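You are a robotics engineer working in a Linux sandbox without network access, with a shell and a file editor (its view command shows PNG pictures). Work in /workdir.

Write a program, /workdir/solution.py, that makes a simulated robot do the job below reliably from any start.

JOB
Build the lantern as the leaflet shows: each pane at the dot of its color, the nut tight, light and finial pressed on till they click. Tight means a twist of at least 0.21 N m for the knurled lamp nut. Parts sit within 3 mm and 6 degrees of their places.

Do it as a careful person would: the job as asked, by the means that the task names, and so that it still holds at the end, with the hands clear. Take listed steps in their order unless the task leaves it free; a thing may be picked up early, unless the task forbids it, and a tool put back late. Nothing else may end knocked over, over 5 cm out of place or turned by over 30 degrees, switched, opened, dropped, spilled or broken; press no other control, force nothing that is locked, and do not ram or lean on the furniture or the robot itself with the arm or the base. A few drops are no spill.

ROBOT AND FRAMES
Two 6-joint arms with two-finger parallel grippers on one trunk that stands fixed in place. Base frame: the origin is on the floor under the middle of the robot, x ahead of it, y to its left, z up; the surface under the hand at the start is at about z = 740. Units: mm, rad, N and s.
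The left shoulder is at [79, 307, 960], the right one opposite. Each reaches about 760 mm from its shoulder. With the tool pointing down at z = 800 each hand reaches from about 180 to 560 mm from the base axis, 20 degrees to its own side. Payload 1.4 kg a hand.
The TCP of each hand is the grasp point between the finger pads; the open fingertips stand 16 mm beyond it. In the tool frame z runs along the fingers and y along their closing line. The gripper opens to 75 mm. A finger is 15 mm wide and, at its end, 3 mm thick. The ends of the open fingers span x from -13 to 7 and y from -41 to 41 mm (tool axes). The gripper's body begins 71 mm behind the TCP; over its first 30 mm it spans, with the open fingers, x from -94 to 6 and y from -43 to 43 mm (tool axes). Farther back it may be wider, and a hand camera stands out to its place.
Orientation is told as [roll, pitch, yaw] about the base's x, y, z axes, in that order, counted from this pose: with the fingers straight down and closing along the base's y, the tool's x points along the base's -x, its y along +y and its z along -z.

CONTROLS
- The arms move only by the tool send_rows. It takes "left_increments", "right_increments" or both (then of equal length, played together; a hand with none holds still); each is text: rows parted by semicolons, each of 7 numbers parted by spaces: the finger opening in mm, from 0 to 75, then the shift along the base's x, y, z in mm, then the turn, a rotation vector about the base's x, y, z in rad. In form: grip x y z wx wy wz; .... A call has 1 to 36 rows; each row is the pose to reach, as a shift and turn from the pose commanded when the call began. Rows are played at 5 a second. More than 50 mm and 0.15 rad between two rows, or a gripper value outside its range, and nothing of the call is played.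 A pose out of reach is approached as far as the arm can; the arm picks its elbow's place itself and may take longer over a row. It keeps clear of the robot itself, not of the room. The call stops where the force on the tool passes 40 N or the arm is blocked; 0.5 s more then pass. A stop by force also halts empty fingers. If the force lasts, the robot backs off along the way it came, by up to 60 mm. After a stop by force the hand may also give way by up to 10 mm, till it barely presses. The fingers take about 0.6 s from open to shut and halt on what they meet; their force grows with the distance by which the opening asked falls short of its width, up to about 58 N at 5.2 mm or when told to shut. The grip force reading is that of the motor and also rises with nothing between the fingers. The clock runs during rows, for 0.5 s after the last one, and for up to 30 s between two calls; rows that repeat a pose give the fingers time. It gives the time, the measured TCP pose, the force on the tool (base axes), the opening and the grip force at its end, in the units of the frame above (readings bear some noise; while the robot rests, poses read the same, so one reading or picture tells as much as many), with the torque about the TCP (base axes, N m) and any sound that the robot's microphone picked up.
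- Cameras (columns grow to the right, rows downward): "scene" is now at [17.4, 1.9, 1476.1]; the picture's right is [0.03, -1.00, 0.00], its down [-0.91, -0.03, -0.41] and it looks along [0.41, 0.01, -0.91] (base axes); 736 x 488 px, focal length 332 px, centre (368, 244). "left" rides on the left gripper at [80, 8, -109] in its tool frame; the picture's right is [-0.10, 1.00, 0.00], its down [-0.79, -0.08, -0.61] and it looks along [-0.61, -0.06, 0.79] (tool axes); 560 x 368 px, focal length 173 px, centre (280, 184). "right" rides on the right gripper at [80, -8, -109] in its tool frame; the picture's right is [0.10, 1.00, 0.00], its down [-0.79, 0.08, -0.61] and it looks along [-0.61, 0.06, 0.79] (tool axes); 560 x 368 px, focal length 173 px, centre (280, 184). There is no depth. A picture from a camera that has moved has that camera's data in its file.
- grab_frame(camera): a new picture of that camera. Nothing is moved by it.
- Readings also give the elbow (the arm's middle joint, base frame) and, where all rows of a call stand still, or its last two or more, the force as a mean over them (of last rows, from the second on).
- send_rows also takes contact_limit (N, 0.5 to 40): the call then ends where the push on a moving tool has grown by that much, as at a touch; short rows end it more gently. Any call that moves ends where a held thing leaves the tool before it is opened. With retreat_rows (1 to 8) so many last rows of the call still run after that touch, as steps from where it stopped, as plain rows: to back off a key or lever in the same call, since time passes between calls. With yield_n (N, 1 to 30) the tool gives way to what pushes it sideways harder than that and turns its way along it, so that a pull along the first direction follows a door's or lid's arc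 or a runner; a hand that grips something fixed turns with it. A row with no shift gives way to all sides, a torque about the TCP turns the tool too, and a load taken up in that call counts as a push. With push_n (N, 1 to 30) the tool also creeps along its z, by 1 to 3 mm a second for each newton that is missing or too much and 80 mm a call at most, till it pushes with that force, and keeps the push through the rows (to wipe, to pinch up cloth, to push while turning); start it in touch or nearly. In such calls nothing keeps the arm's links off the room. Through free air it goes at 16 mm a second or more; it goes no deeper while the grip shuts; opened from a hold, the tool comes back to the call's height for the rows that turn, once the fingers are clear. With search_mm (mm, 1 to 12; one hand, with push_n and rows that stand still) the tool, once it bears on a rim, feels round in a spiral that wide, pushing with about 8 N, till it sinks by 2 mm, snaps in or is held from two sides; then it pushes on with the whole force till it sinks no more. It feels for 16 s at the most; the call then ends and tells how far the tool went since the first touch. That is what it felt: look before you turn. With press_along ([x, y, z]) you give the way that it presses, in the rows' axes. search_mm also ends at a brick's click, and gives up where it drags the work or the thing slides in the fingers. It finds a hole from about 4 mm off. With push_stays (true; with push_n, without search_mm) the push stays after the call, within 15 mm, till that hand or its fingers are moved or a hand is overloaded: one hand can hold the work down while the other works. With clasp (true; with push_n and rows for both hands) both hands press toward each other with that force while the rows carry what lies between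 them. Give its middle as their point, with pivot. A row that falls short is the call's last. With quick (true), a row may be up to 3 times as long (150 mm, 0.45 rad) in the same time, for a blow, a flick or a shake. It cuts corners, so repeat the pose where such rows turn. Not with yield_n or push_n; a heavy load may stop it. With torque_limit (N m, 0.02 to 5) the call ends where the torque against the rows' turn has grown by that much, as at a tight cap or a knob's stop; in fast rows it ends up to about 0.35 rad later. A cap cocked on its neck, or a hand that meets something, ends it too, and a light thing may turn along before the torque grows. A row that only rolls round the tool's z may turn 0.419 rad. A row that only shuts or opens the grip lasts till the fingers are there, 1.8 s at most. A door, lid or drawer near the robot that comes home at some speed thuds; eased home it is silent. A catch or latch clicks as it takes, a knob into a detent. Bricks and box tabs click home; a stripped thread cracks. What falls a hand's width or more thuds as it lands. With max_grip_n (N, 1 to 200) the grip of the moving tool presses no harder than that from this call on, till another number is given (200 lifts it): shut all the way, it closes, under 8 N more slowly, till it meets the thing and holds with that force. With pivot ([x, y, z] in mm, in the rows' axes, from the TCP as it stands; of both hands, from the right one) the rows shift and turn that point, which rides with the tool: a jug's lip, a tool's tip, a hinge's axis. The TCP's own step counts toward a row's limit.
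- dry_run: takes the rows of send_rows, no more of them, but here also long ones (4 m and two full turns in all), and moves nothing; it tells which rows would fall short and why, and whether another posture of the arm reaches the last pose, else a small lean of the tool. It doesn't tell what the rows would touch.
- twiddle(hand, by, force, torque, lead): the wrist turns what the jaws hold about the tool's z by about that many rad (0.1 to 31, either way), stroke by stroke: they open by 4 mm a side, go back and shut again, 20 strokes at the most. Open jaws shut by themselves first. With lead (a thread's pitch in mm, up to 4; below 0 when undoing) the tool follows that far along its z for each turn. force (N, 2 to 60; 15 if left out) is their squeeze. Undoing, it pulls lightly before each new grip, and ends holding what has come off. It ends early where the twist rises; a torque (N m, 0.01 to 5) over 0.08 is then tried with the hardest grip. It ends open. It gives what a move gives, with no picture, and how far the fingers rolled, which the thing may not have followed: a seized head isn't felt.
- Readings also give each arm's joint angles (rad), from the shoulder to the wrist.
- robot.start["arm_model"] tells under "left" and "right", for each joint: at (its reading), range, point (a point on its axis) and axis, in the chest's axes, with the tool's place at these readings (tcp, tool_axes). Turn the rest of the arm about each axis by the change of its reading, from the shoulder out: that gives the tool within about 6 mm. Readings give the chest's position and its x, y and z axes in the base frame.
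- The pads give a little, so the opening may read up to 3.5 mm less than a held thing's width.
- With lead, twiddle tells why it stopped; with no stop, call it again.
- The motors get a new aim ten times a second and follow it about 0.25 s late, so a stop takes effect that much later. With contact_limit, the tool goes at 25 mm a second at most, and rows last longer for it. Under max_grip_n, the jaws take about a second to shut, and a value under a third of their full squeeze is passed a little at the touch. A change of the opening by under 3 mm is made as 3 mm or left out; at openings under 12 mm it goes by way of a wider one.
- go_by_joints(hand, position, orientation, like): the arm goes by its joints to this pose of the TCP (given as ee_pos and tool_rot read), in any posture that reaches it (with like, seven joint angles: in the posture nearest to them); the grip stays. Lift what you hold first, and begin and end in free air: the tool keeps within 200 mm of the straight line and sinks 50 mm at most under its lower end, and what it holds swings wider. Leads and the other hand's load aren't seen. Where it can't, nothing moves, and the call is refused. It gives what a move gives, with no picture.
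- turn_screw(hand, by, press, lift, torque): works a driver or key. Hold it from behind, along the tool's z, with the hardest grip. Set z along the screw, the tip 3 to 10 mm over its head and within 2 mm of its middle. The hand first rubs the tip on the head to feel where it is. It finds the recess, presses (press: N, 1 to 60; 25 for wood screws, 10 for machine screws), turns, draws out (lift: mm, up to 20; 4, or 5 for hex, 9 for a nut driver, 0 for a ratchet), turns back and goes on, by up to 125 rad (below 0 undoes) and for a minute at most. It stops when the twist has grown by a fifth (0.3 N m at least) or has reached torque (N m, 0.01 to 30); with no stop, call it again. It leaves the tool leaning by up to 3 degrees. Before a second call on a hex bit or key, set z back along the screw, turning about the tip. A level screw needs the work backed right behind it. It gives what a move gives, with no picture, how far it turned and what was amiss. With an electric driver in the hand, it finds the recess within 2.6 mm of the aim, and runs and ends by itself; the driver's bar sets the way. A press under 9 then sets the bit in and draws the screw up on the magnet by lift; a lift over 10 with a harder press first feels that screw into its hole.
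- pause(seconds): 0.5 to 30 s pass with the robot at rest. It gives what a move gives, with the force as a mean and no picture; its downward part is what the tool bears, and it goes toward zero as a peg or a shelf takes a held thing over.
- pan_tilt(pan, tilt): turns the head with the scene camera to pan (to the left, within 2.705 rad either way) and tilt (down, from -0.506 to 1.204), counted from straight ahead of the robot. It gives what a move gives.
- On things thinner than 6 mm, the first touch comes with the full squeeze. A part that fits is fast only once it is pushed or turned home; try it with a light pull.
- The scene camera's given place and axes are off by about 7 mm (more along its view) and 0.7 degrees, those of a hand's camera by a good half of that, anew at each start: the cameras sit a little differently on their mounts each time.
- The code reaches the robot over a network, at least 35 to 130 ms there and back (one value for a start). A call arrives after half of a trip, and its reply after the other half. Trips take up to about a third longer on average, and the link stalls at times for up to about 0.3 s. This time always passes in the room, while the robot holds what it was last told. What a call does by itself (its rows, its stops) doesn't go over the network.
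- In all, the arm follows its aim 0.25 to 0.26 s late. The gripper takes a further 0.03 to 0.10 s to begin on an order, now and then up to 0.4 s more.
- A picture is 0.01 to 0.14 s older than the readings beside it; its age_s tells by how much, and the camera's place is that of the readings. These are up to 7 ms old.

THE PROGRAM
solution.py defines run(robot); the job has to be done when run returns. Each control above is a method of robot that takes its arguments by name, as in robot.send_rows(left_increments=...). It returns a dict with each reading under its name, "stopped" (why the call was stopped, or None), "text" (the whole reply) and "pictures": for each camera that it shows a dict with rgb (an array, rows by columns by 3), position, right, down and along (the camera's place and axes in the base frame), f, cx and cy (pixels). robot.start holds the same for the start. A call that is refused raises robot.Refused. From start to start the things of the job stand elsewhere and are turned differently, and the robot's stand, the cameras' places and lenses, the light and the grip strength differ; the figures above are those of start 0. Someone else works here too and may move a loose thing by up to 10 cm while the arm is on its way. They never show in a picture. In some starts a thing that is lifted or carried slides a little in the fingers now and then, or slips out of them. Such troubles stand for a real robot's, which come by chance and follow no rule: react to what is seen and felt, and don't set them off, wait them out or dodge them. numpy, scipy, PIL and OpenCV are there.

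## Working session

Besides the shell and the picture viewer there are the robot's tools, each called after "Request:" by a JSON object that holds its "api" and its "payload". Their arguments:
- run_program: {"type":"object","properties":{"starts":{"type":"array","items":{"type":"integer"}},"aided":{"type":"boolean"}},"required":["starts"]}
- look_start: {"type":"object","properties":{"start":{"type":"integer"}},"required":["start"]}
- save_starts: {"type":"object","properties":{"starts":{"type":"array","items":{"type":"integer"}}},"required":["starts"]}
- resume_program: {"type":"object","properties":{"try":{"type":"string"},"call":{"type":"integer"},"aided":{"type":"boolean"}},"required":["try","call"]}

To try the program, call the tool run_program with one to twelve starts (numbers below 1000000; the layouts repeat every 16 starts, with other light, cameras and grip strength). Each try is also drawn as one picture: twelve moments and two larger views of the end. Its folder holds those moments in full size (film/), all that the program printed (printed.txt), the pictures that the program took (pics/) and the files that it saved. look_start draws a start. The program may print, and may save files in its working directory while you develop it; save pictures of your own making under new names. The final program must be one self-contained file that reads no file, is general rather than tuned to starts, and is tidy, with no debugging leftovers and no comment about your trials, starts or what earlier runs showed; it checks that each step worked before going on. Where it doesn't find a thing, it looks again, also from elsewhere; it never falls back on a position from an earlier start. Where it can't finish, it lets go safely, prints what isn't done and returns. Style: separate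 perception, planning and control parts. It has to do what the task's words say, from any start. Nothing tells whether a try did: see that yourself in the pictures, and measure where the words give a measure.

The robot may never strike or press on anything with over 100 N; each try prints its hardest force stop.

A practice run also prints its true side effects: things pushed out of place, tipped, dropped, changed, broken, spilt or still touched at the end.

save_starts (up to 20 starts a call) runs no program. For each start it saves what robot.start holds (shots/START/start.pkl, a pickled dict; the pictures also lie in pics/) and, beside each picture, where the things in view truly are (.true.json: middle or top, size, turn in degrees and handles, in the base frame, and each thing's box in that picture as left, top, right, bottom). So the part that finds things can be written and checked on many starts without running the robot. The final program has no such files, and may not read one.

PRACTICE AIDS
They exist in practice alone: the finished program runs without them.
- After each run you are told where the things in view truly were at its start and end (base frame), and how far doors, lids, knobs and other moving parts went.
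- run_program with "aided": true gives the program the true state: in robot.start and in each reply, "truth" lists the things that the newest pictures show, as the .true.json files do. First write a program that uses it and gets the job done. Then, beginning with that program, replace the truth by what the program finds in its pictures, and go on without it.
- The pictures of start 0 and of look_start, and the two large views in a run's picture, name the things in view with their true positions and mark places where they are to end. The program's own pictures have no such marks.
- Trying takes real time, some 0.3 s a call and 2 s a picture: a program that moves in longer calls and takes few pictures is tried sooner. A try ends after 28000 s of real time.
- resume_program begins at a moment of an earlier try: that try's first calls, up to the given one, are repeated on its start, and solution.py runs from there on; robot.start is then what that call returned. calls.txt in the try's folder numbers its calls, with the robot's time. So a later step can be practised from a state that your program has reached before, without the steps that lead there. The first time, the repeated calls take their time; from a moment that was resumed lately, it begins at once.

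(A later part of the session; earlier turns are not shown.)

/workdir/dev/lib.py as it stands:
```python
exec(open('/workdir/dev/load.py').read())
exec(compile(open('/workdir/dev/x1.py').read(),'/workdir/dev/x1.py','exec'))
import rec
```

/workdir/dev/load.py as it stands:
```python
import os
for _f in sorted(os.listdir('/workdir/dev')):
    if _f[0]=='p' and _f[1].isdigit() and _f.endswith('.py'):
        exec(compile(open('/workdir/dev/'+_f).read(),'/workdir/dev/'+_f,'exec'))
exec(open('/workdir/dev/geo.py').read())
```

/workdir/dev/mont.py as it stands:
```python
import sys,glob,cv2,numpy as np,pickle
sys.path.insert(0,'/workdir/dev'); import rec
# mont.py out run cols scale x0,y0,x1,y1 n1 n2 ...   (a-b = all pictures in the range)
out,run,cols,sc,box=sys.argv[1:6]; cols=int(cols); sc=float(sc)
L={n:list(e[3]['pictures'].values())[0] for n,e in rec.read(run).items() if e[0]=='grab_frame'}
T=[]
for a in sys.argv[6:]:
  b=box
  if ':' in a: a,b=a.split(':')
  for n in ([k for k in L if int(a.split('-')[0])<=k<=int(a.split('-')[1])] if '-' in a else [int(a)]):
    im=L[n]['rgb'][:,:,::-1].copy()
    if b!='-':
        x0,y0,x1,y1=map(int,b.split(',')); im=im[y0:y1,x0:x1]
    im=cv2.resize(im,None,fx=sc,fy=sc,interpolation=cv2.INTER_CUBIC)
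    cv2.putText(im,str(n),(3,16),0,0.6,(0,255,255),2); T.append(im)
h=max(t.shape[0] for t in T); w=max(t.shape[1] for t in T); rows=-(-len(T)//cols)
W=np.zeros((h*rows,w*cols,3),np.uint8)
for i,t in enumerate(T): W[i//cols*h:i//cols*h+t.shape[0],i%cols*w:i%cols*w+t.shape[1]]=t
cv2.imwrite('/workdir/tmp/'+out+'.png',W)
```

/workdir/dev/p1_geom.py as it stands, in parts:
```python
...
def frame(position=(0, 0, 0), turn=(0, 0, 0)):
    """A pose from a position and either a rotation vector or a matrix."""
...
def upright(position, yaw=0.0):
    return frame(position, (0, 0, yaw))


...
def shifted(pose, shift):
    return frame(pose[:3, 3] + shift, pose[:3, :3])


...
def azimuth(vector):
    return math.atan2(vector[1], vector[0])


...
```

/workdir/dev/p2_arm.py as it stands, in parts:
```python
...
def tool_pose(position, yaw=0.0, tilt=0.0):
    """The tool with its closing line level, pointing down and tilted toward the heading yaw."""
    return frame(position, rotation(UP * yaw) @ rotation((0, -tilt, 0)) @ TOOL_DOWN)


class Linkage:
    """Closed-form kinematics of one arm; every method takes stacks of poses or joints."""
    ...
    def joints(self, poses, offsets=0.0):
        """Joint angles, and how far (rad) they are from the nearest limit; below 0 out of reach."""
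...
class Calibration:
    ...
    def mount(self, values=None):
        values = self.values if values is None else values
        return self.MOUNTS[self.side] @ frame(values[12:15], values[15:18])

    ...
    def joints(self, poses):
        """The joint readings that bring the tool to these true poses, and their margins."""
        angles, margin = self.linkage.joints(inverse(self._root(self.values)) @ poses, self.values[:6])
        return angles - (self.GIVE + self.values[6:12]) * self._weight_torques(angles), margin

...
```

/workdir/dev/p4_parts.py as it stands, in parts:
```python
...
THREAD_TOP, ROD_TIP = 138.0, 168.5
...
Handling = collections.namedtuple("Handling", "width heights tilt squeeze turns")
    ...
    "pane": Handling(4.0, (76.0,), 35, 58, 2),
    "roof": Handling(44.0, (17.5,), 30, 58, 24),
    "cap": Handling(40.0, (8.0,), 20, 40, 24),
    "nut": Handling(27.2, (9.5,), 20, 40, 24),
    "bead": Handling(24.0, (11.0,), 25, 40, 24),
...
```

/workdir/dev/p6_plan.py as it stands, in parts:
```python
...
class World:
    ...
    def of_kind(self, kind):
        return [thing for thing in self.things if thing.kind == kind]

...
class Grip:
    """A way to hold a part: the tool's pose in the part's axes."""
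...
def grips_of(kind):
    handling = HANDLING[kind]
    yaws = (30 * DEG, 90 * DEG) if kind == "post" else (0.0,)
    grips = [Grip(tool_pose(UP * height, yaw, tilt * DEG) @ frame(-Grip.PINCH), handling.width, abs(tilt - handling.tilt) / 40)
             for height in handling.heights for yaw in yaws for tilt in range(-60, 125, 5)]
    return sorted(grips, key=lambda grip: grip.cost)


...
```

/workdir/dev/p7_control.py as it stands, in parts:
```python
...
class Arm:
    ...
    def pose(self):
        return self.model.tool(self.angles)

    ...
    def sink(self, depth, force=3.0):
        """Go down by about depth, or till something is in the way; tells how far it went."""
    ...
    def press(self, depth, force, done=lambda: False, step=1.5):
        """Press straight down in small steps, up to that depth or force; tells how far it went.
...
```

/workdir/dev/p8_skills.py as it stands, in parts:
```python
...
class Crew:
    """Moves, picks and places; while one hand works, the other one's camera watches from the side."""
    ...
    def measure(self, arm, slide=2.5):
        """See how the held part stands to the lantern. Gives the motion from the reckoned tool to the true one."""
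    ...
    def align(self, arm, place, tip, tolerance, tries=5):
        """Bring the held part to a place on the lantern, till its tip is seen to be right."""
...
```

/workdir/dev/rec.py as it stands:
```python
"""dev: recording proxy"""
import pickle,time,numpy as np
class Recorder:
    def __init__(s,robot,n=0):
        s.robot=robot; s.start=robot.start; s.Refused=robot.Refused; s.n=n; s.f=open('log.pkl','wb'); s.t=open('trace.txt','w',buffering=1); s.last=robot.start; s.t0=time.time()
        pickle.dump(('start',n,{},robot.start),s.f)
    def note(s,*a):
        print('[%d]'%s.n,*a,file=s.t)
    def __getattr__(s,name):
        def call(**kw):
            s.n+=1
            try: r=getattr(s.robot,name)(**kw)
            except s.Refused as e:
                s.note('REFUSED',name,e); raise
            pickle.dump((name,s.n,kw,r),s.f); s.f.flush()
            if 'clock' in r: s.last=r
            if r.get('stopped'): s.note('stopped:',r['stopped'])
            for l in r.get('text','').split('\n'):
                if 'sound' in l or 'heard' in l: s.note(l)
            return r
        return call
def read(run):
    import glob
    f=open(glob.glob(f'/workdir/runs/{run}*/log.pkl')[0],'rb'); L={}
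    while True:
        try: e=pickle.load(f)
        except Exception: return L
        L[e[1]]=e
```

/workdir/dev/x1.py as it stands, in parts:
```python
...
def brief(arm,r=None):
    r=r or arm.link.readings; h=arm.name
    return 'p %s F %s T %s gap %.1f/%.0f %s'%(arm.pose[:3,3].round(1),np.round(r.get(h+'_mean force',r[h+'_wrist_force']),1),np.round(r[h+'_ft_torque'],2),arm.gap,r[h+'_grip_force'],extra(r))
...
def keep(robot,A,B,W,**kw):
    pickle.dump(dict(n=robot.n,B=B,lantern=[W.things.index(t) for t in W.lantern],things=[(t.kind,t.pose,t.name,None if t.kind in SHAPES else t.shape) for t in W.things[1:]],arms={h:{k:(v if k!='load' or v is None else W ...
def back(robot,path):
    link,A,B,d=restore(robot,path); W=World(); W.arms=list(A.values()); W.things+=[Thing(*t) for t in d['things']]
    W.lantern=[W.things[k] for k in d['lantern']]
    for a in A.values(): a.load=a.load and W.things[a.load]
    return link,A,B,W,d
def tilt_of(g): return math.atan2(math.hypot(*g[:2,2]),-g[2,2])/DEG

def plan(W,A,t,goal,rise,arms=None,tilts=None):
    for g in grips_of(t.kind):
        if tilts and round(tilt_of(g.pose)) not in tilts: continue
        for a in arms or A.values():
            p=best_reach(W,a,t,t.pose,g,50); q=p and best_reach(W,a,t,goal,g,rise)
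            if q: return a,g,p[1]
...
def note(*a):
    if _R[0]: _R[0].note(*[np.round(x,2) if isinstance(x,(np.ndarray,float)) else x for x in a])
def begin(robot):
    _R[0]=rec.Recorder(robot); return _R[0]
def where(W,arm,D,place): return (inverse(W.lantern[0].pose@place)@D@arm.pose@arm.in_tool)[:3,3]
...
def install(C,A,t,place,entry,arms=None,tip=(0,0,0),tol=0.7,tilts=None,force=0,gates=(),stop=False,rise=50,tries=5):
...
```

```bash
cd /workdir; grep -E "align|enter|blocked|sank|pressed|end|PLAN|heard|watch|checkp|in hand|located" runs/021_start0/trace.txt | sed 's/  */ /g' | sed 's/ p \[[^]]*\]//; s/ T \[.*//' | cut -c1-120
```

```text
[435] PLAN orange right 35.0
[437] located orange 0.55 [113] [-7.73 1.21 -0.2 0. -0. 0. ]
[441] located orange 0.6 [113] [-4.07 -1.8 -0.67 0. -0. -0. ]
[444] in hand 0.66 [103] [-4.79 -0.03 3.29 -0. -0.03 0. ] F [-0.2 0.4 -4.4]
[445] watch from [288.31 -4.93 969.82]
[449] align [-3.86 -2.17 2.79] [-3.02 0.35 -0.86]
[455] align [-2.41 2.11 -0.47] [0.22 0.23 0.52]
[461] align [ 0.05 -0.18 0.05] [-0.09 0.06 0.17]
[467] enter 11.05 [-0.05 -0.81 88.51] F [4.4 2.8 2. ]
[475] sank 81.3 [-0.38 -1.3 7.23] F [0. 0.1 3.6]
[478] pressed 6.49 [ 0.07 -0.94 0.75] F [-3. -1.4 3.3]
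[480] end [-1.02 -1.67 1.93]
[482] checkpoint
[482] PLAN purple right 35.0
[484] located purple 0.49 [113] [-4.73 -0.18 -0.05 -0. -0. -0.01]
[488] located purple 0.6 [113] [-2.93 1.7 -0.53 -0. -0. 0.01]
[491] in hand 0.59 [105] [-3.01 0.18 1.81 -0. -0.02 0.01] F [ 0.3 0.4 -4.7]
[493] watch from [419.3 18.96 956.61]
[497] align [-1.16 -1.4 2.47] [ 0.04 1.28 -0.52]
[505] align [-0.76 0.95 1.33] [-0.06 -0.18 0.23]
[514] align [ 0.01 0.33 -0.62] [-0.05 0.02 -0.17]
[520] enter 11.73 [ 2.64 0.16 87.23] F [-0.1 1.2 2.4]
[527] sank 76.31 [ 1.92 0.47 10.88] F [-1.1 -0.2 3.7]
[532] pressed 9.98 [1. 0.77 0.89] F [-0.9 -0.3 2.6]
[534] end [1.67 0.18 0.95]
[536] checkpoint
[536] PLAN green right 35.0
[538] located green 0.59 [113] [-5.94 0.09 -0.21 -0. -0. -0. ]
[542] located green 0.59 [113] [-4.68 -0.29 -0.78 0. -0. 0. ]
[545] in hand 0.59 [104] [-1.41 -0.14 3.16 -0. 0.01 -0. ] F [ 0.2 0.1 -4.4]
[547] watch from [233.41 117.35 956.61]
[551] align [3.5 1.75 7.42] [ 0.31 -0.48 0.02]
[554] align [-2.12 1.85 0.5 ] [ 0.67 -0.22 -0.8 ]
[560] align [-0.31 0.2 0.68] [-0.07 0.15 0.22]
[566] enter 11.37 [ 1.33 -0.2 88.83] F [-0.4 -0.2 2.7]
[572] sank 81.58 [1.17 0.17 7.23] F [ 0. -0.7 2.2]
[576] pressed 7.38 [ 0.96 0.28 -0.16] F [-0.4 -0.6 4.6]
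[578] end [ 0.49 -1.18 0.25]
[580] checkpoint
[580] PLAN red right 35.0
[582] located red 0.56 [113] [-3.74 1.46 -0.13 -0. -0. -0. ]
[586] located red 0.5 [113] [-2.13 -0.93 -0.38 -0. -0. -0. ]
[589] in hand 0.53 [104] [-2.91 0.19 1.55 -0. -0.03 -0. ] F [ 0. 0.5 -4.5]
[590] watch from [374.19 59.61 956.61]
[594] align [-2.9 2.73 5.77] [-0.39 1.14 -0.29]
[603] align [-0.53 0.24 0.65] [0.07 0.16 0.42]
[608] enter 10.68 [ 0.21 0.48 89.48] F [-1.5 -0.7 2.3]
[614] sank 81.92 [1.52 0.04 7.55] F [-1.2 -0.8 2.7]
[618] pressed 7.48 [ 1.57 -0.3 0.07] F [-1.1 -0.6 5.4]
[620] end [ 1.34 -1.06 -0.2 ]
[622] checkpoint
[622] PLAN blue right 35.0
[624] located blue 0.52 [113] [-3.96 1.07 -0.07 -0. -0. -0.01]
[628] located blue 0.59 [113] [-1.8 -0.3 -0.41 -0. -0. -0. ]
[631] in hand 0.61 [103] [-2.52 0.17 1.82 -0. -0.02 0. ] F [ 0.3 0.2 -4.4]
[633] watch from [172.84 -5.24 969.82]
[638] align [-0.68 -3.9 4.3 ] [-1.89 0.26 0.35]
[645] align [-0.54 -0.06 0.45] [-0.05 -0.04 0.08]
[651] enter 11.0 [ 0.15 -0.1 88.93] F [0.1 0.1 2.7]
[659] sank 81.14 [ 0.8 -1.11 7.8 ] F [-0.7 0.2 3.6]
[663] pressed 7.18 [ 0.8 -1.39 0.61] F [-0.2 -0.1 4.8]
[665] end [-1.65 -1.48 0.25]
[667] checkpoint
```

```bash
cd /workdir; python - <<'E'
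p='/workdir/dev/p4_parts.py'; s=open(p).read()
s=s.replace('"roof": Handling(44.0, (17.5,), 30, 58, 24)','"roof": Handling(44.0, (17.5,), 30, 58, 6)').replace('"nut": Handling(27.2, (9.5,), 20, 40, 24)','"nut": Handling(27.2, (9.5,), 0, 40, 24)')
open(p,'w').write(s)
p='/workdir/dev/p6_plan.py'; s=open(p).read()
s=s.replace('yaws = (30 * DEG, 90 * DEG) if kind == "post" else (0.0,)','yaws = np.array({"post": (30, 90), "roof": (0, 20, 40)}.get(kind, (0,))) * DEG')
open(p,'w').write(s)
E
cat > solution.py <<'E'
import sys; sys.path.insert(0,'/workdir/dev')
from lib import *
def run(robot):
    robot=begin(robot)
    link,A,B,W,_=back(robot,'/workdir/runs/021_start0/ck667.pkl'); L,R=A['left'],A['right']; C=Crew(W)
    install(C,A,W.of_kind('roof')[0],upright(UP*96,30*DEG),ROD_TIP-96,[L],tol=1,gates=(8.5,),rise=70); keep(robot,A,B,W)
    install(C,A,W.of_kind('cap')[0],frame(UP*118),ROD_TIP-118,[R],tol=0.8,rise=70); keep(robot,A,B,W)
    t=W.of_kind('nut')[0]; arm,place=install(C,A,t,frame(UP*128),ROD_TIP-128,[R],stop=True); keep(robot,A,B,W,place=place)
    D=C.align(arm,shifted(place,UP*(ROD_TIP-128+3.5)),(0,0,0),0.8); note('sank',arm.sink(22),where(W,arm,D,place))
    D=C.align(arm,shifted(place,UP*14),(0,0,0),0.6); note('press',arm.press(15,3),where(W,arm,D,place),brief(arm)); D=C.measure(arm); note(where(W,arm,D,place)); keep(robot,A,B,W,place=place,D=D)
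E
cat > tmp/t1.py <<'E'
import sys; sys.path.insert(0,'/workdir/dev')
from lib import *
class Rb: start=rec.read('021')[667][3]; n=0
link,A,B,W,_=back(Rb,'/workdir/runs/021_start0/ck667.pkl')
for k,pl in (('roof',upright(UP*96,30*DEG)),('cap',frame(UP*118)),('nut',frame(UP*128))):
    t=W.of_kind(k)[0]
    for h in A:
        r=plan(W,A,t,W.lantern[0].pose@pl,ROD_TIP-pl[2,3]+25,[A[h]]); print(t.name,h,r and (tilt_of(r[1].pose),azimuth(r[2][:3,2])/DEG))
    t.pose=W.lantern[0].pose@pl
E
python tmp/t1.py
```

```text
roof left (29.999999999999996, -90.6)
roof right (29.999999999999996, 89.39999999999999)
cap left (20.0, -75.00000000000003)
cap right (20.0, 75.0)
nut left (5.0, -135.0)
nut right (5.0, -120.00000000000001)
```

Request:
{"api": "resume_program", "payload": {"try": "021_start0", "call": 667}}

```text
start 0: the program crashed; ended at 1164 s after 97 calls; force stops 0; side effects: glow nut is still touched; picture: runs/022_start0/film.png
truly, at the start (base frame, mm): diffuser tube middle [516.0, -374.0, 770.0], turned 14.0 degrees; lantern post middle [415.0, 251.0, 807.0], turned -75.0 degrees; lantern post middle [427.0, 204.0, 807.0], turned -75.0 degrees; lantern post middle [439.0, 158.0, 807.0], turned -75.0 degrees; lantern post middle [461.0, 263.0, 807.0], turned -75.0 degrees; lantern post middle [473.0, 217.0, 807.0], turned -75.0 degrees; lantern post middle [486.0, 170.0, 807.0], turned -75.0 degrees; red resin pane middle [437.0, -234.0, 793.0], turned 12.0 degrees; orange resin pane middle [416.0, -134.0, 793.0], turned 12.0 degrees; yellow resin pane middle [452.0, -300.0, 793.0], turned 12.0 degrees; green resin pane middle [430.0, -200.0, 793.0], turned 12.0 degrees; blue resin pane middle [445.0, -267.0, 793.0], turned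 12.0 degrees; purple resin pane middle [423.0, -167.0, 793.0], turned 12.0 degrees; lantern roof middle [257.0, 257.0, 751.0], turned -31.0 degrees; roof cap middle [239.0, -102.0, 745.0], turned -145.0 degrees; resin bead middle [402.0, -376.0, 749.0], turned -157.0 degrees
truly, at the end (base frame, mm): lantern post middle [425.0, -24.0, 807.0], turned -150.0 degrees; lantern post middle [425.0, 44.0, 807.0], turned -90.0 degrees; lantern post middle [366.0, 78.0, 807.0], turned -30.0 degrees; lantern post middle [366.0, -58.0, 807.0], turned -90.0 degrees; lantern post middle [307.0, -24.0, 807.0], turned -151.0 degrees; lantern post middle [307.0, 44.0, 807.0], turned -90.0 degrees; yellow resin pane middle [452.0, -300.0, 793.0], turned 12.0 degrees; green resin pane middle [337.0, 62.0, 811.0], turned 30.0 degrees; blue resin pane middle [307.0, 9.0, 811.0], turned 90.0 degrees; lantern roof middle [366.0, 10.0, 871.0], turned 30.0 degrees; roof cap middle [365.0, 10.0, 887.0], turned -175.0 degrees; knurled lamp nut middle [242.0, -181.0, 795.0], turned -144.0 degrees; brass finial middle [193.0, -322.0, 749.0], turned -27.0 degrees; pane holder middle [434.0, -217.0, 752.0], turned -78.0 degrees; lantern base middle [366.0, 10.0, 836.0], turned -90.0 degrees; center cap middle [266.0, 599.0, 761.0], turned -90.0 degrees
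Traceback (most recent call last):
  File "solution.py", line 8, in run
    t=W.of_kind('nut')[0]; arm,place=install(C,A,t,frame(UP*128),ROD_TIP-128,[R],stop=True); keep(robot,A,B,W,place=place)
                                     ~~~~~~~^^^^^^^^^^^^^^^^^^^^^^^^^^^^^^^^^^^^^^^^^^^^^^^
  File "/workdir/dev/x1.py", line 106, in install
    place=C.bring(arm,place,entry,tip)
  File "/workdir/dev/p8_skills.py", line 107, in bring
    raise Trouble(f"the {thing.name} cannot be set down in this grip")
lib.Trouble: the nut cannot be set down in this grip
```

```bash
cd /workdir; cat > dev/tr.sh <<'E'
#!/bin/bash
# tr.sh run [pattern-to-exclude]
sed 's/  */ /g; s/\[ /\[/g; s/ \]/\]/g' /workdir/runs/$1*/trace.txt | grep -vE "${2:-^$}" | cut -c1-${3:-170}
E
chmod +x dev/tr.sh; dev/tr.sh 022
```

```text
[667] PLAN roof left 30.0
[670] located roof 0.64 [270] [-0.56 -0.77 -1.31 0. 0. 0.]
[674] located roof 0.62 [255] [0.59 -0.89 0.16 0. -0. -0.]
[674] miss [-0.6 1.13 -0.82]
[675] shut p [253.4 251.6 765.1] F [2.5 2.8 2.8] T [-0.09 0.13 -0.18] gap 45.1/58 
[677] in hand 0.66 [250] [-0.54 -0.06 0.51 0. 0. 0.] p [253.8 253. 813.1] F [0. -0. -4.7] T [-0.07 -0.05 -0.01] gap 45.1/58 
[679] watch from [270.15 -116.1 997.72]
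[683] lantern [-1.31 -0.51 -0.29 0.] 0.53 reg [0.57 0.56] part [0.71 0.72] [250, 209] dG [-0.02 0.07 0.04 0. 0. 0.] drift [-0.42 0.83 0.14]
[683] align [1.95 1.4 6.63] [-0.14 -0.17 0.07]
[688] lantern [-1.41 -0.45 0.49 -0.] 0.53 reg [0.56 0.56] part [0.7 0.72] [250, 208] dG [0.04 0.01 -0.01 -0. 0. -0.] drift [-0.84 1. 0.1]
[688] align [2. 0.84 0.43] [0.03 -0.09 0.21]
[693] lantern [0.89 0.18 0.24 0.] 0.55 reg [0.57 0.56] part [0.69 0.72] [250, 207] dG [-0.02 -0.01 0.01 0. -0. -0.] drift [-0.52 1.06 -0.11]
[693] align [-0.92 -0.7 -0.15] [0.1 0.22 -0.05]
[698] enter 9.88 [-1.16 -0.05 65.97] p [356. 1.9 951.1] F [0.2 -0. 1.7] T [0.11 0.06 0.] gap 45.1/58 
[700] sank 22.92
[702] lantern [1.29 0.24 -0.63 -0.] 0.47 reg [0.53 0.5] part [0.67 0.72] [245, 200] dG [0.03 0.03 -0.03 -0. 0. -0.] drift [-0.31 0.25 0.23]
[702] align [-1.26 -1.33 31.41] [0.01 0.13 -0.02]
[706] lantern [-0.83 -0.48 -0.06 0.] 0.64 reg [0.65 0.63] part [0.66 0.72] [220, 195] dG [0.45 0.01 -1.33 -0. 0.05 0.] drift [-0.19 0.38 -0.23]
[706] align [0.22 0.5 -0.03] [1.12 2.57 0.06]
[712] enter 9.73 [0.55 -0.42 2.24] p [358.6 2.5 886.5] F [0.4 -0.4 5.6] T [-0.15 -0.2 -0.01] gap 45.1/58 
[714] pressed 2.67 [0.37 -0.37 -0.42] p [358.3 2.4 883.8] F [1. -0.6 8.7] T [0.22 0.26 0.02] gap 45.1/58 
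[716] lantern [-0.23 0.16 -0.36 -0.] 0.58 reg [0.62 0.55] part [0.64 0.72] [215, 176] dG [-0.43 0.01 0.31 0. -0.04 0.] drift [-0.22 0.33 0.74]
[716] end [0.72 -1.13 0.52]
[718] checkpoint
[718] PLAN cap right 20.0
[721] located cap 0.73 [109] [-0.67 1.53 -0.8 -0. -0. 0.]
[725] located cap 0.72 [102] [1.6 0.52 -1. -0. 0. 0.]
[725] miss [2.86 1.42 -0.81]
[726] shut p [233. -111.6 755.9] F [-1.2 -1.4 5.8] T [0.07 0.05 -0.03] gap 38.1/36 
[728] in hand 0.78 [83] [-0.67 0.21 1.94 -0. -0.01 0.] p [233.5 -111.9 804.2] F [0.2 0.4 -4.2] T [0.03 -0.07 -0.05] gap 38.1/35 
[730] no watcher
[733] lantern [2.83 -1.21 0.34 -0.] 0.43 reg [0.58 0.56] part [0.52 0.] [83, 0] dG [0.21 0. -0.1 -0. 0.02 0.] drift [-0.33 -0.72 -0.31]
[733] align [-5.58 -1.55 4.72] [-0.97 1.53 0.33]
[737] lantern [0.06 0.23 0.97 0.] 0.4 reg [0.58 0.56] part [0.51 0.] [83, 0] dG [0.13 0.01 -0.2 -0. 0. 0.] drift [0.05 -0.37 -1.03]
[737] align [0.19 -0.18 -0.7] [-0.21 0.33 -0.21]
[742] enter 9.38 [0.95 -0.05 43.93] p [360.8 -3.3 944.5] F [4.4 4.7 1.7] T [-0.05 0.11 -0.03] gap 38.1/35 
[748] sank 36.04 [0.23 0.7 7.92] p [360.5 -2.4 908.4] F [1.6 2.2 2.2] T [0. 0.11 0.02] gap 38.1/34 
[751] pressed 3.16 [-0.42 0.83 4.79] p [359.9 -2.1 905.3] F [3.1 3.2 8.] T [0. 0.06 0.] gap 38.1/35 
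[753] lantern [-1.17 1.05 0.1 0.] 0.44 reg [0.59 0.57] part [0.53 0.] [68, 0] dG [0.07 0.02 -0.1 -0. 0.01 0.] drift [0.07 -0.4 -0.13]
[753] end [1.18 0.42 5.77]
[755] checkpoint
[755] PLAN nut right 5.0
[757] located nut 0.65 [90] [-0.17 -1.51 -0.21 -0. -0. 0.]
[761] located nut 0.5 [90] [0.47 0.09 -0.01 0. -0. 0.]
[761] miss [0.09 0.76 0.4]
[762] shut p [236.4 -190.7 757.9] F [-1.6 -0.7 3.] T [0.04 -0.04 -0.02] gap 25.2/34 
[764] in hand 0.59 [55] [0.47 0.07 0.29 0. 0.03 0.] p [237.2 -191.7 807.4] F [-0.2 0.8 -4.] T [0.03 -0.03 -0.02] gap 25.2/34 
```

```bash
cd /workdir; cat > tmp/t2.py <<'E'
import sys; sys.path.insert(0,'/workdir/dev')
from lib import *
lk=Linkage(1,(0,0,960)); ys=np.arange(-170,171,5)
for z in (900,912,950):
  print('z',z)
  for r in (350,400,425,450,465,480,500):
    s=''
    for t in (0,5,10,20,30,40):
        T=np.array([tool_pose(lk.root*(1,1,0)+(r,0,z),y*DEG,t*DEG)@frame(-Grip.PINCH) for y in ys]); m=lk.joints(T)[1]; ok=ys[m>0.06]
        s+=' t%d:%s'%(t,'%d'%(5*len(ok))+('*' if len(ok) and len(ok)*5<np.ptp(ok) else '') if len(ok) else '-')
    print(r,s)
E
python tmp/t2.py
```

```text
z 900
350  t0:245 t5:235 t10:235 t20:225 t30:205 t40:195
400  t0:245 t5:235 t10:235 t20:225 t30:205 t40:195
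425  t0:235 t5:235 t10:235 t20:225 t30:205 t40:185
450  t0:150* t5:235 t10:235 t20:205 t30:185 t40:185
465  t0:100* t5:235 t10:235 t20:195 t30:185 t40:175
480  t0:60* t5:80* t10:185 t20:175 t30:175 t40:165
500  t0:10* t5:- t10:- t20:145 t30:165 t40:165
z 912
350  t0:245 t5:235 t10:235 t20:225 t30:205 t40:195
400  t0:245 t5:235 t10:235 t20:225 t30:205 t40:195
425  t0:235 t5:235 t10:235 t20:215 t30:195 t40:185
450  t0:120* t5:235 t10:235 t20:195 t30:185 t40:175
465  t0:80* t5:160* t10:205 t20:185 t30:175 t40:175
480  t0:40* t5:- t10:145 t20:165 t30:165 t40:165
500  t0:- t5:- t10:- t20:135 t30:155 t40:155
z 950
350  t0:245 t5:235 t10:235 t20:225 t30:195 t40:185
400  t0:180* t5:235 t10:235 t20:195 t30:185 t40:175
425  t0:80* t5:235 t10:195 t20:185 t30:175 t40:165
450  t0:20* t5:- t10:135 t20:165 t30:165 t40:165
465  t0:- t5:- t10:35 t20:145 t30:155 t40:155
480  t0:- t5:- t10:- t20:125 t30:145 t40:155
500  t0:- t5:- t10:- t20:85 t30:135 t40:145
```

```bash
cd /workdir; sed -i 's/"nut": Handling(27.2, (9.5,), 0,/"nut": Handling(27.2, (10.5,), 20,/; s/"cap": Handling(40.0, (8.0,)/"cap": Handling(40.0, (8.8,)/' dev/p4_parts.py
cat > solution.py <<'E'
import sys; sys.path.insert(0,'/workdir/dev')
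from lib import *
def run(robot):
    robot=begin(robot)
    link,A,B,W,_=back(robot,'/workdir/runs/022_start0/ck755.pkl'); L,R=A['left'],A['right']; C=Crew(W)
    t=W.of_kind('nut')[0]; arm,place=install(C,A,t,frame(UP*128),ROD_TIP-128,[R],stop=True)
    p=W.lantern[0].pose[:3,3]+UP*145; own=azimuth(p-(arm.pose@arm.model.mount())[:3,3])
    D=C.align(arm,shifted(place,UP*(ROD_TIP-128+3.5)),(0,0,0),0.8); note('sank',arm.sink(22),where(W,arm,D,place))
    D=C.align(arm,shifted(place,UP*14),(0,0,0),0.6); note('press',arm.press(15,3),where(W,arm,D,place),brief(arm)); D=C.measure(arm); note(where(W,arm,D,place)); keep(robot,A,B,W,place=place,D=D)
E
```

```text
(no output)
```

Request:
{"api": "resume_program", "payload": {"try": "022_start0", "call": 755}}

```text
start 0: the program ran to its end; ended at 1226 s after 48 calls; force stops 0; side effects: glow nut is still touched; picture: runs/023_start0/film.png
truly, at the start (base frame, mm): diffuser tube middle [516.0, -374.0, 770.0], turned 14.0 degrees; lantern post middle [415.0, 251.0, 807.0], turned -75.0 degrees; lantern post middle [427.0, 204.0, 807.0], turned -75.0 degrees; lantern post middle [439.0, 158.0, 807.0], turned -75.0 degrees; lantern post middle [461.0, 263.0, 807.0], turned -75.0 degrees; lantern post middle [473.0, 217.0, 807.0], turned -75.0 degrees; lantern post middle [486.0, 170.0, 807.0], turned -75.0 degrees; red resin pane middle [437.0, -234.0, 793.0], turned 12.0 degrees; orange resin pane middle [416.0, -134.0, 793.0], turned 12.0 degrees; yellow resin pane middle [452.0, -300.0, 793.0], turned 12.0 degrees; green resin pane middle [430.0, -200.0, 793.0], turned 12.0 degrees; blue resin pane middle [445.0, -267.0, 793.0], turned 12.0 degrees; purple resin pane middle [423.0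, -167.0, 793.0], turned 12.0 degrees; lantern roof middle [257.0, 257.0, 751.0], turned -31.0 degrees; roof cap middle [239.0, -102.0, 745.0], turned -145.0 degrees; resin bead middle [402.0, -376.0, 749.0], turned -157.0 degrees
truly, at the end (base frame, mm): lantern post middle [425.0, 44.0, 807.0], turned -90.0 degrees; lantern post middle [366.0, 78.0, 807.0], turned -30.0 degrees; lantern post middle [366.0, -58.0, 807.0], turned -90.0 degrees; lantern post middle [307.0, -24.0, 807.0], turned -151.0 degrees; lantern post middle [307.0, 44.0, 807.0], turned -90.0 degrees; yellow resin pane middle [452.0, -300.0, 793.0], turned 12.0 degrees; green resin pane middle [337.0, 62.0, 811.0], turned 30.0 degrees; blue resin pane middle [308.0, 10.0, 811.0], turned 90.0 degrees; purple resin pane middle [336.0, -41.0, 811.0], turned -30.0 degrees; lantern roof middle [366.0, 10.0, 871.0], turned 30.0 degrees; roof cap middle [365.0, 10.0, 887.0], turned -175.0 degrees; resin bead middle [402.0, -376.0, 749.0], turned -157.0 degrees; knurled lamp nut middle [367.0, 12.0, 908.0], turned -159.0 degrees; brass finial middle [193.0, -322.0, 749.0], turned -27.0 degrees; lantern base middle [366.0, 10.0, 836.0], turned -90.0 degrees; post holder middle [454.0, 209.0, 752.0], turned -76.0 degrees
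```

```bash
cd /workdir; dev/tr.sh 023; n=$(grep -o '^\[[0-9]*' runs/023*/trace.txt | tail -1 | tr -d '['); python dev/mont.py m 023 2 1.5 - $((n-1))-$n
```

```text
[755] PLAN nut right 20.0
[757] located nut 0.75 [90] [-0.01 -1.06 0.08 -0. 0. -0.]
[761] located nut 0.7 [90] [0.1 0.05 -0.04 -0. 0. 0.]
[761] miss [-0.38 -0.16 -0.72]
[762] shut p [235.1 -192.3 759.6] F [-0.2 -0.8 1.4] T [0. 0.09 0.03] gap 26.3/35 
[764] in hand 0.82 [64] [-0.03 0.04 1.02 -0. -0.02 0.] p [236.6 -192.7 809.8] F [-0.6 1.1 -4.4] T [0.02 -0.11 0.02] gap 26.3/34 
[765] no watcher
[768] lantern [-0.68 1.07 0.76 0.] 0.46 reg [0.6 0.57] part [0.69 0.] [64, 0] dG [0.61 0.07 -0.66 0. 0.06 -0.] drift [0.26 -0.15 -0.94]
[768] align [-2.38 -4.19 2.59] [-3.24 3.08 -0.17]
[774] lantern [2.14 -1.25 0.92 -0.] 0.38 reg [0.62 0.57] part [0.67 0.] [65, 0] dG [0.41 -0.12 -0.59 0. 0. -0.] drift [0.38 0.29 -1.17]
[774] align [-2.67 0.81 -0.18] [-0.24 -0.07 0.05]
[777] lantern [-0.54 -0.03 1.22 0.] 0.39 reg [0.64 0.57] part [0.7 0.] [65, 0] dG [0.1 -0. -0.18 0. 0. -0.] drift [0.07 0.04 -1.28]
[777] align [0.08 -0.14 0.77] [-0.39 -0.09 0.06]
[780] sank 15.2 [-0.11 -1.47 29.57]
[782] lantern [-0.4 -0.28 0.65 0.] 0.45 reg [0.61 0.57] part [0.7 0.] [65, 0] dG [0.25 -0.11 -0.41 0. 0. -0.] drift [-0.14 -0.4 -0.63]
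[782] align [-0.8 -1.66 16.51] [-0.48 -0.14 0.18]
[792] lantern [-0.15 0.59 0.29 0.] 0.42 reg [0.57 0.56] part [0.54 0.] [59, 0] dG [0.01 0.02 0.63 0. 0.02 0.] drift [-0.37 -0.33 -0.3]
[792] align [-0.31 -0.72 -1.68] [-0.52 0.65 -0.]
[798] lantern [0.06 -0.09 0.33 0.] 0.44 reg [0.6 0.56] part [0.63 0.] [57, 0] dG [0.06 -0. -0.21 0. 0.05 -0.] drift [-0.36 -0.34 -0.31]
[798] align [-0.3 -0.52 1.38] [-2.14 1.74 -0.07]
[801] press 3.75 [0.21 0.59 11.65] p [362.1 0.6 922.] F [0.8 1.5 7.4] T [-0.02 0.01 0.02] gap 25.2/34 
[803] lantern [0.18 0.02 -0.01 0.] 0.43 reg [0.59 0.57] part [0.62 0.] [59, 0] dG [0.87 0.02 -0.5 0. 0.03 -0.] drift [-0.3 -0.38 0.03]
[803] [-0.14 -0.47 12.09]
[803] checkpoint
```

View /workdir/tmp/m.png

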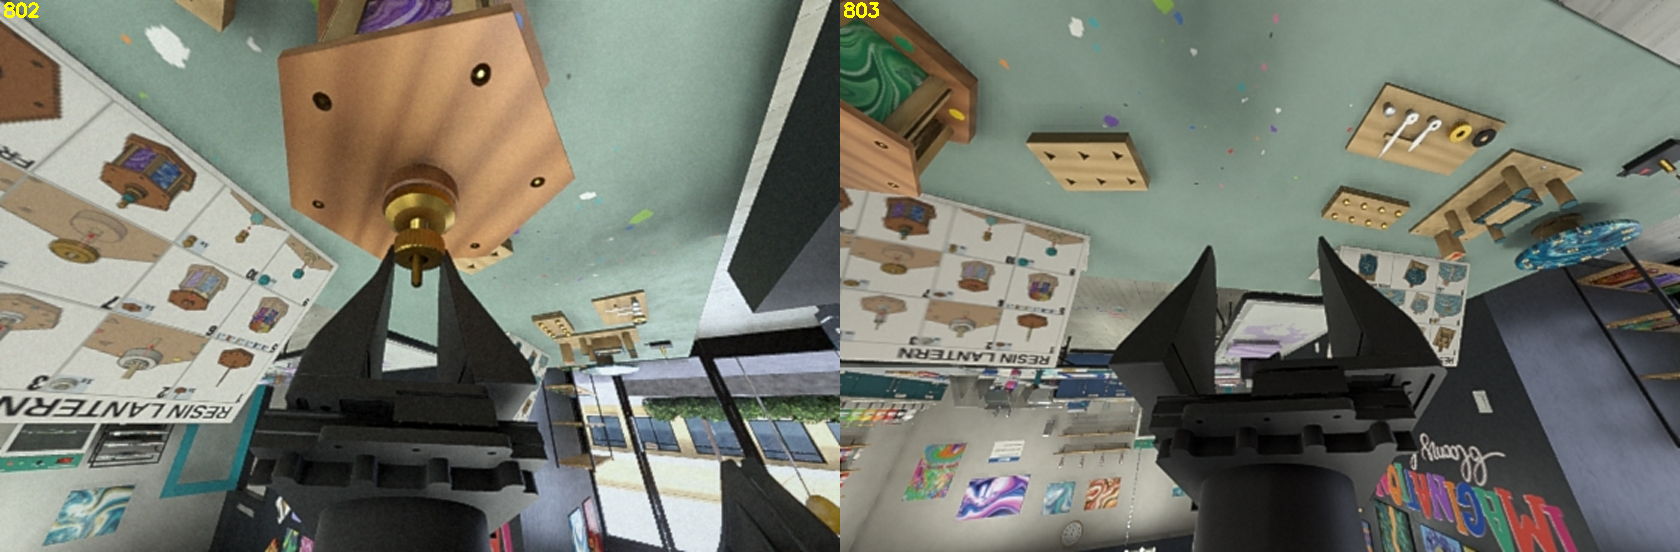

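```bash
cd /workdir; cat > solution.py <<'E'
import sys; sys.path.insert(0,'/workdir/dev')
from lib import *
def run(robot):
    robot=begin(robot); seen={}
    for c in ('right','left','scene'):
        r=robot.grab_frame(camera=c)
        for t in r.get('truth',[]): note(c,t)
E
python - <<'E'
import json,glob
S={}
for f in glob.glob('/workdir/shots/*/pics/*.true.json'):
    d=json.load(open(f))
    for t in (d if isinstance(d,list) else d.get('things',d)):
        S.setdefault(t['name'],t)
for k,v in S.items(): print(v)
E
```

```text
{'name': 'diffuser tube', 'centre': [256.0, 72.0, 770.0], 'size': [38.0, 38.0, 60.0], 'yaw': 62.0, 'tilt': 0, 'foot_top_z': [740.0, 800.0], 'box': [361, 248, 380, 274]}
{'name': 'lantern post', 'centre': [456.0, 362.0, 807.0], 'size': [19.0, 22.0, 120.0], 'yaw': -78.0, 'tilt': 0, 'foot_top_z': [747.0, 867.0], 'box': [259, 125, 279, 160]}
{'name': 'red resin pane', 'centre': [533.0, -238.0, 793.0], 'size': [57.0, 4.0, 95.0], 'yaw': 20.0, 'tilt': 0, 'foot_top_z': [746.0, 841.0], 'box': [529, 157, 549, 198]}
{'name': 'orange resin pane', 'centre': [498.0, -142.0, 793.0], 'size': [57.0, 4.0, 95.0], 'yaw': 20.0, 'tilt': 0, 'foot_top_z': [746.0, 841.0], 'box': [483, 160, 501, 201]}
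{'name': 'yellow resin pane', 'centre': [555.0, -303.0, 793.0], 'size': [57.0, 4.0, 95.0], 'yaw': 20.0, 'tilt': 0, 'foot_top_z': [746.0, 841.0], 'box': [558, 155, 580, 196]}
{'name': 'green resin pane', 'centre': [521.0, -206.0, 793.0], 'size': [57.0, 4.0, 95.0], 'yaw': 20.0, 'tilt': 0, 'foot_top_z': [746.0, 841.0], 'box': [514, 158, 533, 199]}
{'name': 'blue resin pane', 'centre': [544.0, -270.0, 793.0], 'size': [57.0, 4.0, 95.0], 'yaw': 20.0, 'tilt': 0, 'foot_top_z': [746.0, 841.0], 'box': [543, 156, 565, 197]}
{'name': 'purple resin pane', 'centre': [510.0, -174.0, 793.0], 'size': [57.0, 4.0, 95.0], 'yaw': 20.0, 'tilt': 0, 'foot_top_z': [746.0, 841.0], 'box': [499, 159, 517, 200]}
{'name': 'lantern roof', 'centre': [307.0, 418.0, 751.0], 'size': [176.0, 152.0, 22.0], 'yaw': 118.0, 'tilt': 0, 'foot_top_z': [740.0, 762.0], 'box': [191, 176, 269, 242]}
{'name': 'roof cap', 'centre': [329.0, -203.0, 745.0], 'size': [40.0, 40.0, 10.0], 'yaw': 118.0, 'tilt': 0, 'foot_top_z': [740.0, 750.0], 'box': [491, 257, 510, 275]}
{'name': 'resin bead', 'centre': [264.0, 162.0, 749.0], 'size': [24.0, 24.0, 18.0], 'yaw': -143.0, 'tilt': 0, 'foot_top_z': [740.0, 758.0], 'box': [326, 245, 337, 257]}
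```

Request:
{"api": "resume_program", "payload": {"try": "023_start0", "call": 803, "aided": true}}

```text
start 0: the program ran to its end; ended at 1226 s after 3 calls; force stops 0; side effects: glow nut is still touched; picture: runs/024_start0/film.png
truly, at the start (base frame, mm): diffuser tube middle [516.0, -374.0, 770.0], turned 14.0 degrees; lantern post middle [415.0, 251.0, 807.0], turned -75.0 degrees; lantern post middle [427.0, 204.0, 807.0], turned -75.0 degrees; lantern post middle [439.0, 158.0, 807.0], turned -75.0 degrees; lantern post middle [461.0, 263.0, 807.0], turned -75.0 degrees; lantern post middle [473.0, 217.0, 807.0], turned -75.0 degrees; lantern post middle [486.0, 170.0, 807.0], turned -75.0 degrees; red resin pane middle [437.0, -234.0, 793.0], turned 12.0 degrees; orange resin pane middle [416.0, -134.0, 793.0], turned 12.0 degrees; yellow resin pane middle [452.0, -300.0, 793.0], turned 12.0 degrees; green resin pane middle [430.0, -200.0, 793.0], turned 12.0 degrees; blue resin pane middle [445.0, -267.0, 793.0], turned 12.0 degrees; purple resin pane middle [423.0, -167.0, 793.0], turned 12.0 degrees; lantern roof middle [257.0, 257.0, 751.0], turned -31.0 degrees; roof cap middle [239.0, -102.0, 745.0], turned -145.0 degrees; resin bead middle [402.0, -376.0, 749.0], turned -157.0 degrees
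truly, at the end (base frame, mm): lantern post middle [425.0, 44.0, 807.0], turned -90.0 degrees; lantern post middle [366.0, 78.0, 807.0], turned -30.0 degrees; lantern post middle [366.0, -58.0, 807.0], turned -90.0 degrees; lantern post middle [307.0, -24.0, 807.0], turned -151.0 degrees; lantern post middle [307.0, 44.0, 807.0], turned -90.0 degrees; yellow resin pane middle [452.0, -300.0, 793.0], turned 12.0 degrees; green resin pane middle [337.0, 62.0, 811.0], turned 30.0 degrees; blue resin pane middle [308.0, 10.0, 811.0], turned 90.0 degrees; purple resin pane middle [336.0, -41.0, 811.0], turned -30.0 degrees; lantern roof middle [366.0, 10.0, 871.0], turned 30.0 degrees; roof cap middle [365.0, 10.0, 887.0], turned -175.0 degrees; resin bead middle [402.0, -376.0, 749.0], turned -157.0 degrees; knurled lamp nut middle [367.0, 12.0, 908.0], turned -159.0 degrees; brass finial middle [193.0, -322.0, 749.0], turned -27.0 degrees; lantern base middle [366.0, 10.0, 836.0], turned -90.0 degrees; post holder middle [454.0, 209.0, 752.0], turned -76.0 degrees
```

```bash
cd /workdir; dev/tr.sh 024 '^$' 260
```

```text
[1] right {'name': 'lantern post', 'centre': [425.0, 44.0, 807.0], 'size': [19.0, 22.0, 120.0], 'yaw': -90.0, 'tilt': 0, 'foot_top_z': [747.0, 867.0]}
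[1] right {'name': 'lantern post', 'centre': [366.0, 78.0, 807.0], 'size': [19.0, 22.0, 120.0], 'yaw': -30.0, 'tilt': 0, 'foot_top_z': [747.0, 867.0]}
[1] right {'name': 'lantern post', 'centre': [366.0, -58.0, 807.0], 'size': [19.0, 22.0, 120.0], 'yaw': -90.0, 'tilt': 0, 'foot_top_z': [747.0, 867.0]}
[1] right {'name': 'lantern post', 'centre': [307.0, -24.0, 807.0], 'size': [19.0, 22.0, 120.0], 'yaw': -151.0, 'tilt': 0, 'foot_top_z': [747.0, 867.0]}
[1] right {'name': 'lantern post', 'centre': [307.0, 44.0, 807.0], 'size': [19.0, 22.0, 120.0], 'yaw': -90.0, 'tilt': 0, 'foot_top_z': [747.0, 867.0]}
[1] right {'name': 'yellow resin pane', 'centre': [452.0, -300.0, 793.0], 'size': [57.0, 4.0, 95.0], 'yaw': 12.0, 'tilt': 0, 'foot_top_z': [746.0, 841.0]}
[1] right {'name': 'green resin pane', 'centre': [337.0, 62.0, 811.0], 'size': [57.0, 4.0, 95.0], 'yaw': 30.0, 'tilt': 0, 'foot_top_z': [764.0, 859.0]}
[1] right {'name': 'blue resin pane', 'centre': [308.0, 10.0, 811.0], 'size': [57.0, 4.0, 95.0], 'yaw': 90.0, 'tilt': 0, 'foot_top_z': [764.0, 859.0]}
[1] right {'name': 'purple resin pane', 'centre': [336.0, -41.0, 811.0], 'size': [57.0, 4.0, 95.0], 'yaw': -30.0, 'tilt': 0, 'foot_top_z': [764.0, 859.0]}
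[1] right {'name': 'lantern roof', 'centre': [366.0, 10.0, 871.0], 'size': [176.0, 152.0, 22.0], 'yaw': 30.0, 'tilt': 0, 'foot_top_z': [860.0, 882.0]}
[1] right {'name': 'roof cap', 'centre': [365.0, 10.0, 887.0], 'size': [40.0, 40.0, 10.0], 'yaw': -175.0, 'tilt': 0, 'foot_top_z': [882.0, 892.0]}
[1] right {'name': 'resin bead', 'centre': [402.0, -376.0, 749.0], 'size': [24.0, 24.0, 18.0], 'yaw': -157.0, 'tilt': 0, 'foot_top_z': [740.0, 758.0]}
[1] right {'name': 'knurled lamp nut', 'centre': [367.0, 12.0, 908.0], 'size': [28.0, 28.0, 11.0], 'yaw': -159.0, 'tilt': 2, 'foot_top_z': [902.0, 914.0]}
[1] right {'name': 'brass finial', 'centre': [193.0, -322.0, 749.0], 'size': [18.0, 18.0, 30.0], 'yaw': -27.0, 'tilt': 87, 'foot_top_z': [739.0, 759.0]}
[1] right {'name': 'lantern base', 'centre': [366.0, 10.0, 836.0], 'size': [190.0, 165.0, 191.0], 'yaw': -90.0, 'tilt': 0, 'foot_top_z': [740.0, 931.0]}
[1] right {'name': 'post holder', 'centre': [454.0, 209.0, 752.0], 'size': [136.0, 88.0, 24.0], 'yaw': -76.0, 'tilt': 0, 'foot_top_z': [740.0, 764.0]}
[2] left {'name': 'lantern post', 'centre': [425.0, 44.0, 807.0], 'size': [19.0, 22.0, 120.0], 'yaw': -90.0, 'tilt': 0, 'foot_top_z': [747.0, 867.0]}
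[2] left {'name': 'lantern post', 'centre': [366.0, 78.0, 807.0], 'size': [19.0, 22.0, 120.0], 'yaw': -30.0, 'tilt': 0, 'foot_top_z': [747.0, 867.0]}
[2] left {'name': 'lantern post', 'centre': [366.0, -58.0, 807.0], 'size': [19.0, 22.0, 120.0], 'yaw': -90.0, 'tilt': 0, 'foot_top_z': [747.0, 867.0]}
[2] left {'name': 'lantern post', 'centre': [307.0, -24.0, 807.0], 'size': [19.0, 22.0, 120.0], 'yaw': -151.0, 'tilt': 0, 'foot_top_z': [747.0, 867.0]}
[2] left {'name': 'lantern post', 'centre': [307.0, 44.0, 807.0], 'size': [19.0, 22.0, 120.0], 'yaw': -90.0, 'tilt': 0, 'foot_top_z': [747.0, 867.0]}
[2] left {'name': 'yellow resin pane', 'centre': [452.0, -300.0, 793.0], 'size': [57.0, 4.0, 95.0], 'yaw': 12.0, 'tilt': 0, 'foot_top_z': [746.0, 841.0]}
[2] left {'name': 'green resin pane', 'centre': [337.0, 62.0, 811.0], 'size': [57.0, 4.0, 95.0], 'yaw': 30.0, 'tilt': 0, 'foot_top_z': [764.0, 859.0]}
[2] left {'name': 'blue resin pane', 'centre': [308.0, 10.0, 811.0], 'size': [57.0, 4.0, 95.0], 'yaw': 90.0, 'tilt': 0, 'foot_top_z': [764.0, 859.0]}
[2] left {'name': 'purple resin pane', 'centre': [336.0, -41.0, 811.0], 'size': [57.0, 4.0, 95.0], 'yaw': -30.0, 'tilt': 0, 'foot_top_z': [764.0, 859.0]}
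[2] left {'name': 'lantern roof', 'centre': [366.0, 10.0, 871.0], 'size': [176.0, 152.0, 22.0], 'yaw': 30.0, 'tilt': 0, 'foot_top_z': [860.0, 882.0]}
[2] left {'name': 'roof cap', 'centre': [365.0, 10.0, 887.0], 'size': [40.0, 40.0, 10.0], 'yaw': -175.0, 'tilt': 0, 'foot_top_z': [882.0, 892.0]}
[2] left {'name': 'resin bead', 'centre': [402.0, -376.0, 749.0], 'size': [24.0, 24.0, 18.0], 'yaw': -157.0, 'tilt': 0, 'foot_top_z': [740.0, 758.0]}
[2] left {'name': 'knurled lamp nut', 'centre': [367.0, 12.0, 908.0], 'size': [28.0, 28.0, 11.0], 'yaw': -159.0, 'tilt': 2, 'foot_top_z': [902.0, 914.0]}
[2] left {'name': 'brass finial', 'centre': [193.0, -322.0, 749.0], 'size': [18.0, 18.0, 30.0], 'yaw': -27.0, 'tilt': 87, 'foot_top_z': [739.0, 759.0]}
[2] left {'name': 'lantern base', 'centre': [366.0, 10.0, 836.0], 'size': [190.0, 165.0, 191.0], 'yaw': -90.0, 'tilt': 0, 'foot_top_z': [740.0, 931.0]}
[2] left {'name': 'post holder', 'centre': [454.0, 209.0, 752.0], 'size': [136.0, 88.0, 24.0], 'yaw': -76.0, 'tilt': 0, 'foot_top_z': [740.0, 764.0]}
[3] scene {'name': 'lantern post', 'centre': [425.0, 44.0, 807.0], 'size': [19.0, 22.0, 120.0], 'yaw': -90.0, 'tilt': 0, 'foot_top_z': [747.0, 867.0]}
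[3] scene {'name': 'lantern post', 'centre': [366.0, 78.0, 807.0], 'size': [19.0, 22.0, 120.0], 'yaw': -30.0, 'tilt': 0, 'foot_top_z': [747.0, 867.0]}
[3] scene {'name': 'lantern post', 'centre': [366.0, -58.0, 807.0], 'size': [19.0, 22.0, 120.0], 'yaw': -90.0, 'tilt': 0, 'foot_top_z': [747.0, 867.0]}
[3] scene {'name': 'lantern post', 'centre': [307.0, -24.0, 807.0], 'size': [19.0, 22.0, 120.0], 'yaw': -151.0, 'tilt': 0, 'foot_top_z': [747.0, 867.0]}
[3] scene {'name': 'lantern post', 'centre': [307.0, 44.0, 807.0], 'size': [19.0, 22.0, 120.0], 'yaw': -90.0, 'tilt': 0, 'foot_top_z': [747.0, 867.0]}
[3] scene {'name': 'yellow resin pane', 'centre': [452.0, -300.0, 793.0], 'size': [57.0, 4.0, 95.0], 'yaw': 12.0, 'tilt': 0, 'foot_top_z': [746.0, 841.0]}
[3] scene {'name': 'green resin pane', 'centre': [337.0, 62.0, 811.0], 'size': [57.0, 4.0, 95.0], 'yaw': 30.0, 'tilt': 0, 'foot_top_z': [764.0, 859.0]}
[3] scene {'name': 'blue resin pane', 'centre': [308.0, 10.0, 811.0], 'size': [57.0, 4.0, 95.0], 'yaw': 90.0, 'tilt': 0, 'foot_top_z': [764.0, 859.0]}
[3] scene {'name': 'purple resin pane', 'centre': [336.0, -41.0, 811.0], 'size': [57.0, 4.0, 95.0], 'yaw': -30.0, 'tilt': 0, 'foot_top_z': [764.0, 859.0]}
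[3] scene {'name': 'lantern roof', 'centre': [366.0, 10.0, 871.0], 'size': [176.0, 152.0, 22.0], 'yaw': 30.0, 'tilt': 0, 'foot_top_z': [860.0, 882.0]}
[3] scene {'name': 'roof cap', 'centre': [365.0, 10.0, 887.0], 'size': [40.0, 40.0, 10.0], 'yaw': -175.0, 'tilt': 0, 'foot_top_z': [882.0, 892.0]}
[3] scene {'name': 'resin bead', 'centre': [402.0, -376.0, 749.0], 'size': [24.0, 24.0, 18.0], 'yaw': -157.0, 'tilt': 0, 'foot_top_z': [740.0, 758.0]}
[3] scene {'name': 'knurled lamp nut', 'centre': [367.0, 12.0, 908.0], 'size': [28.0, 28.0, 11.0], 'yaw': -159.0, 'tilt': 2, 'foot_top_z': [902.0, 914.0]}
[3] scene {'name': 'brass finial', 'centre': [193.0, -322.0, 749.0], 'size': [18.0, 18.0, 30.0], 'yaw': -27.0, 'tilt': 87, 'foot_top_z': [739.0, 759.0]}
[3] scene {'name': 'lantern base', 'centre': [366.0, 10.0, 836.0], 'size': [190.0, 165.0, 191.0], 'yaw': -90.0, 'tilt': 0, 'foot_top_z': [740.0, 931.0]}
[3] scene {'name': 'post holder', 'centre': [454.0, 209.0, 752.0], 'size': [136.0, 88.0, 24.0], 'yaw': -76.0, 'tilt': 0, 'foot_top_z': [740.0, 764.0]}
```

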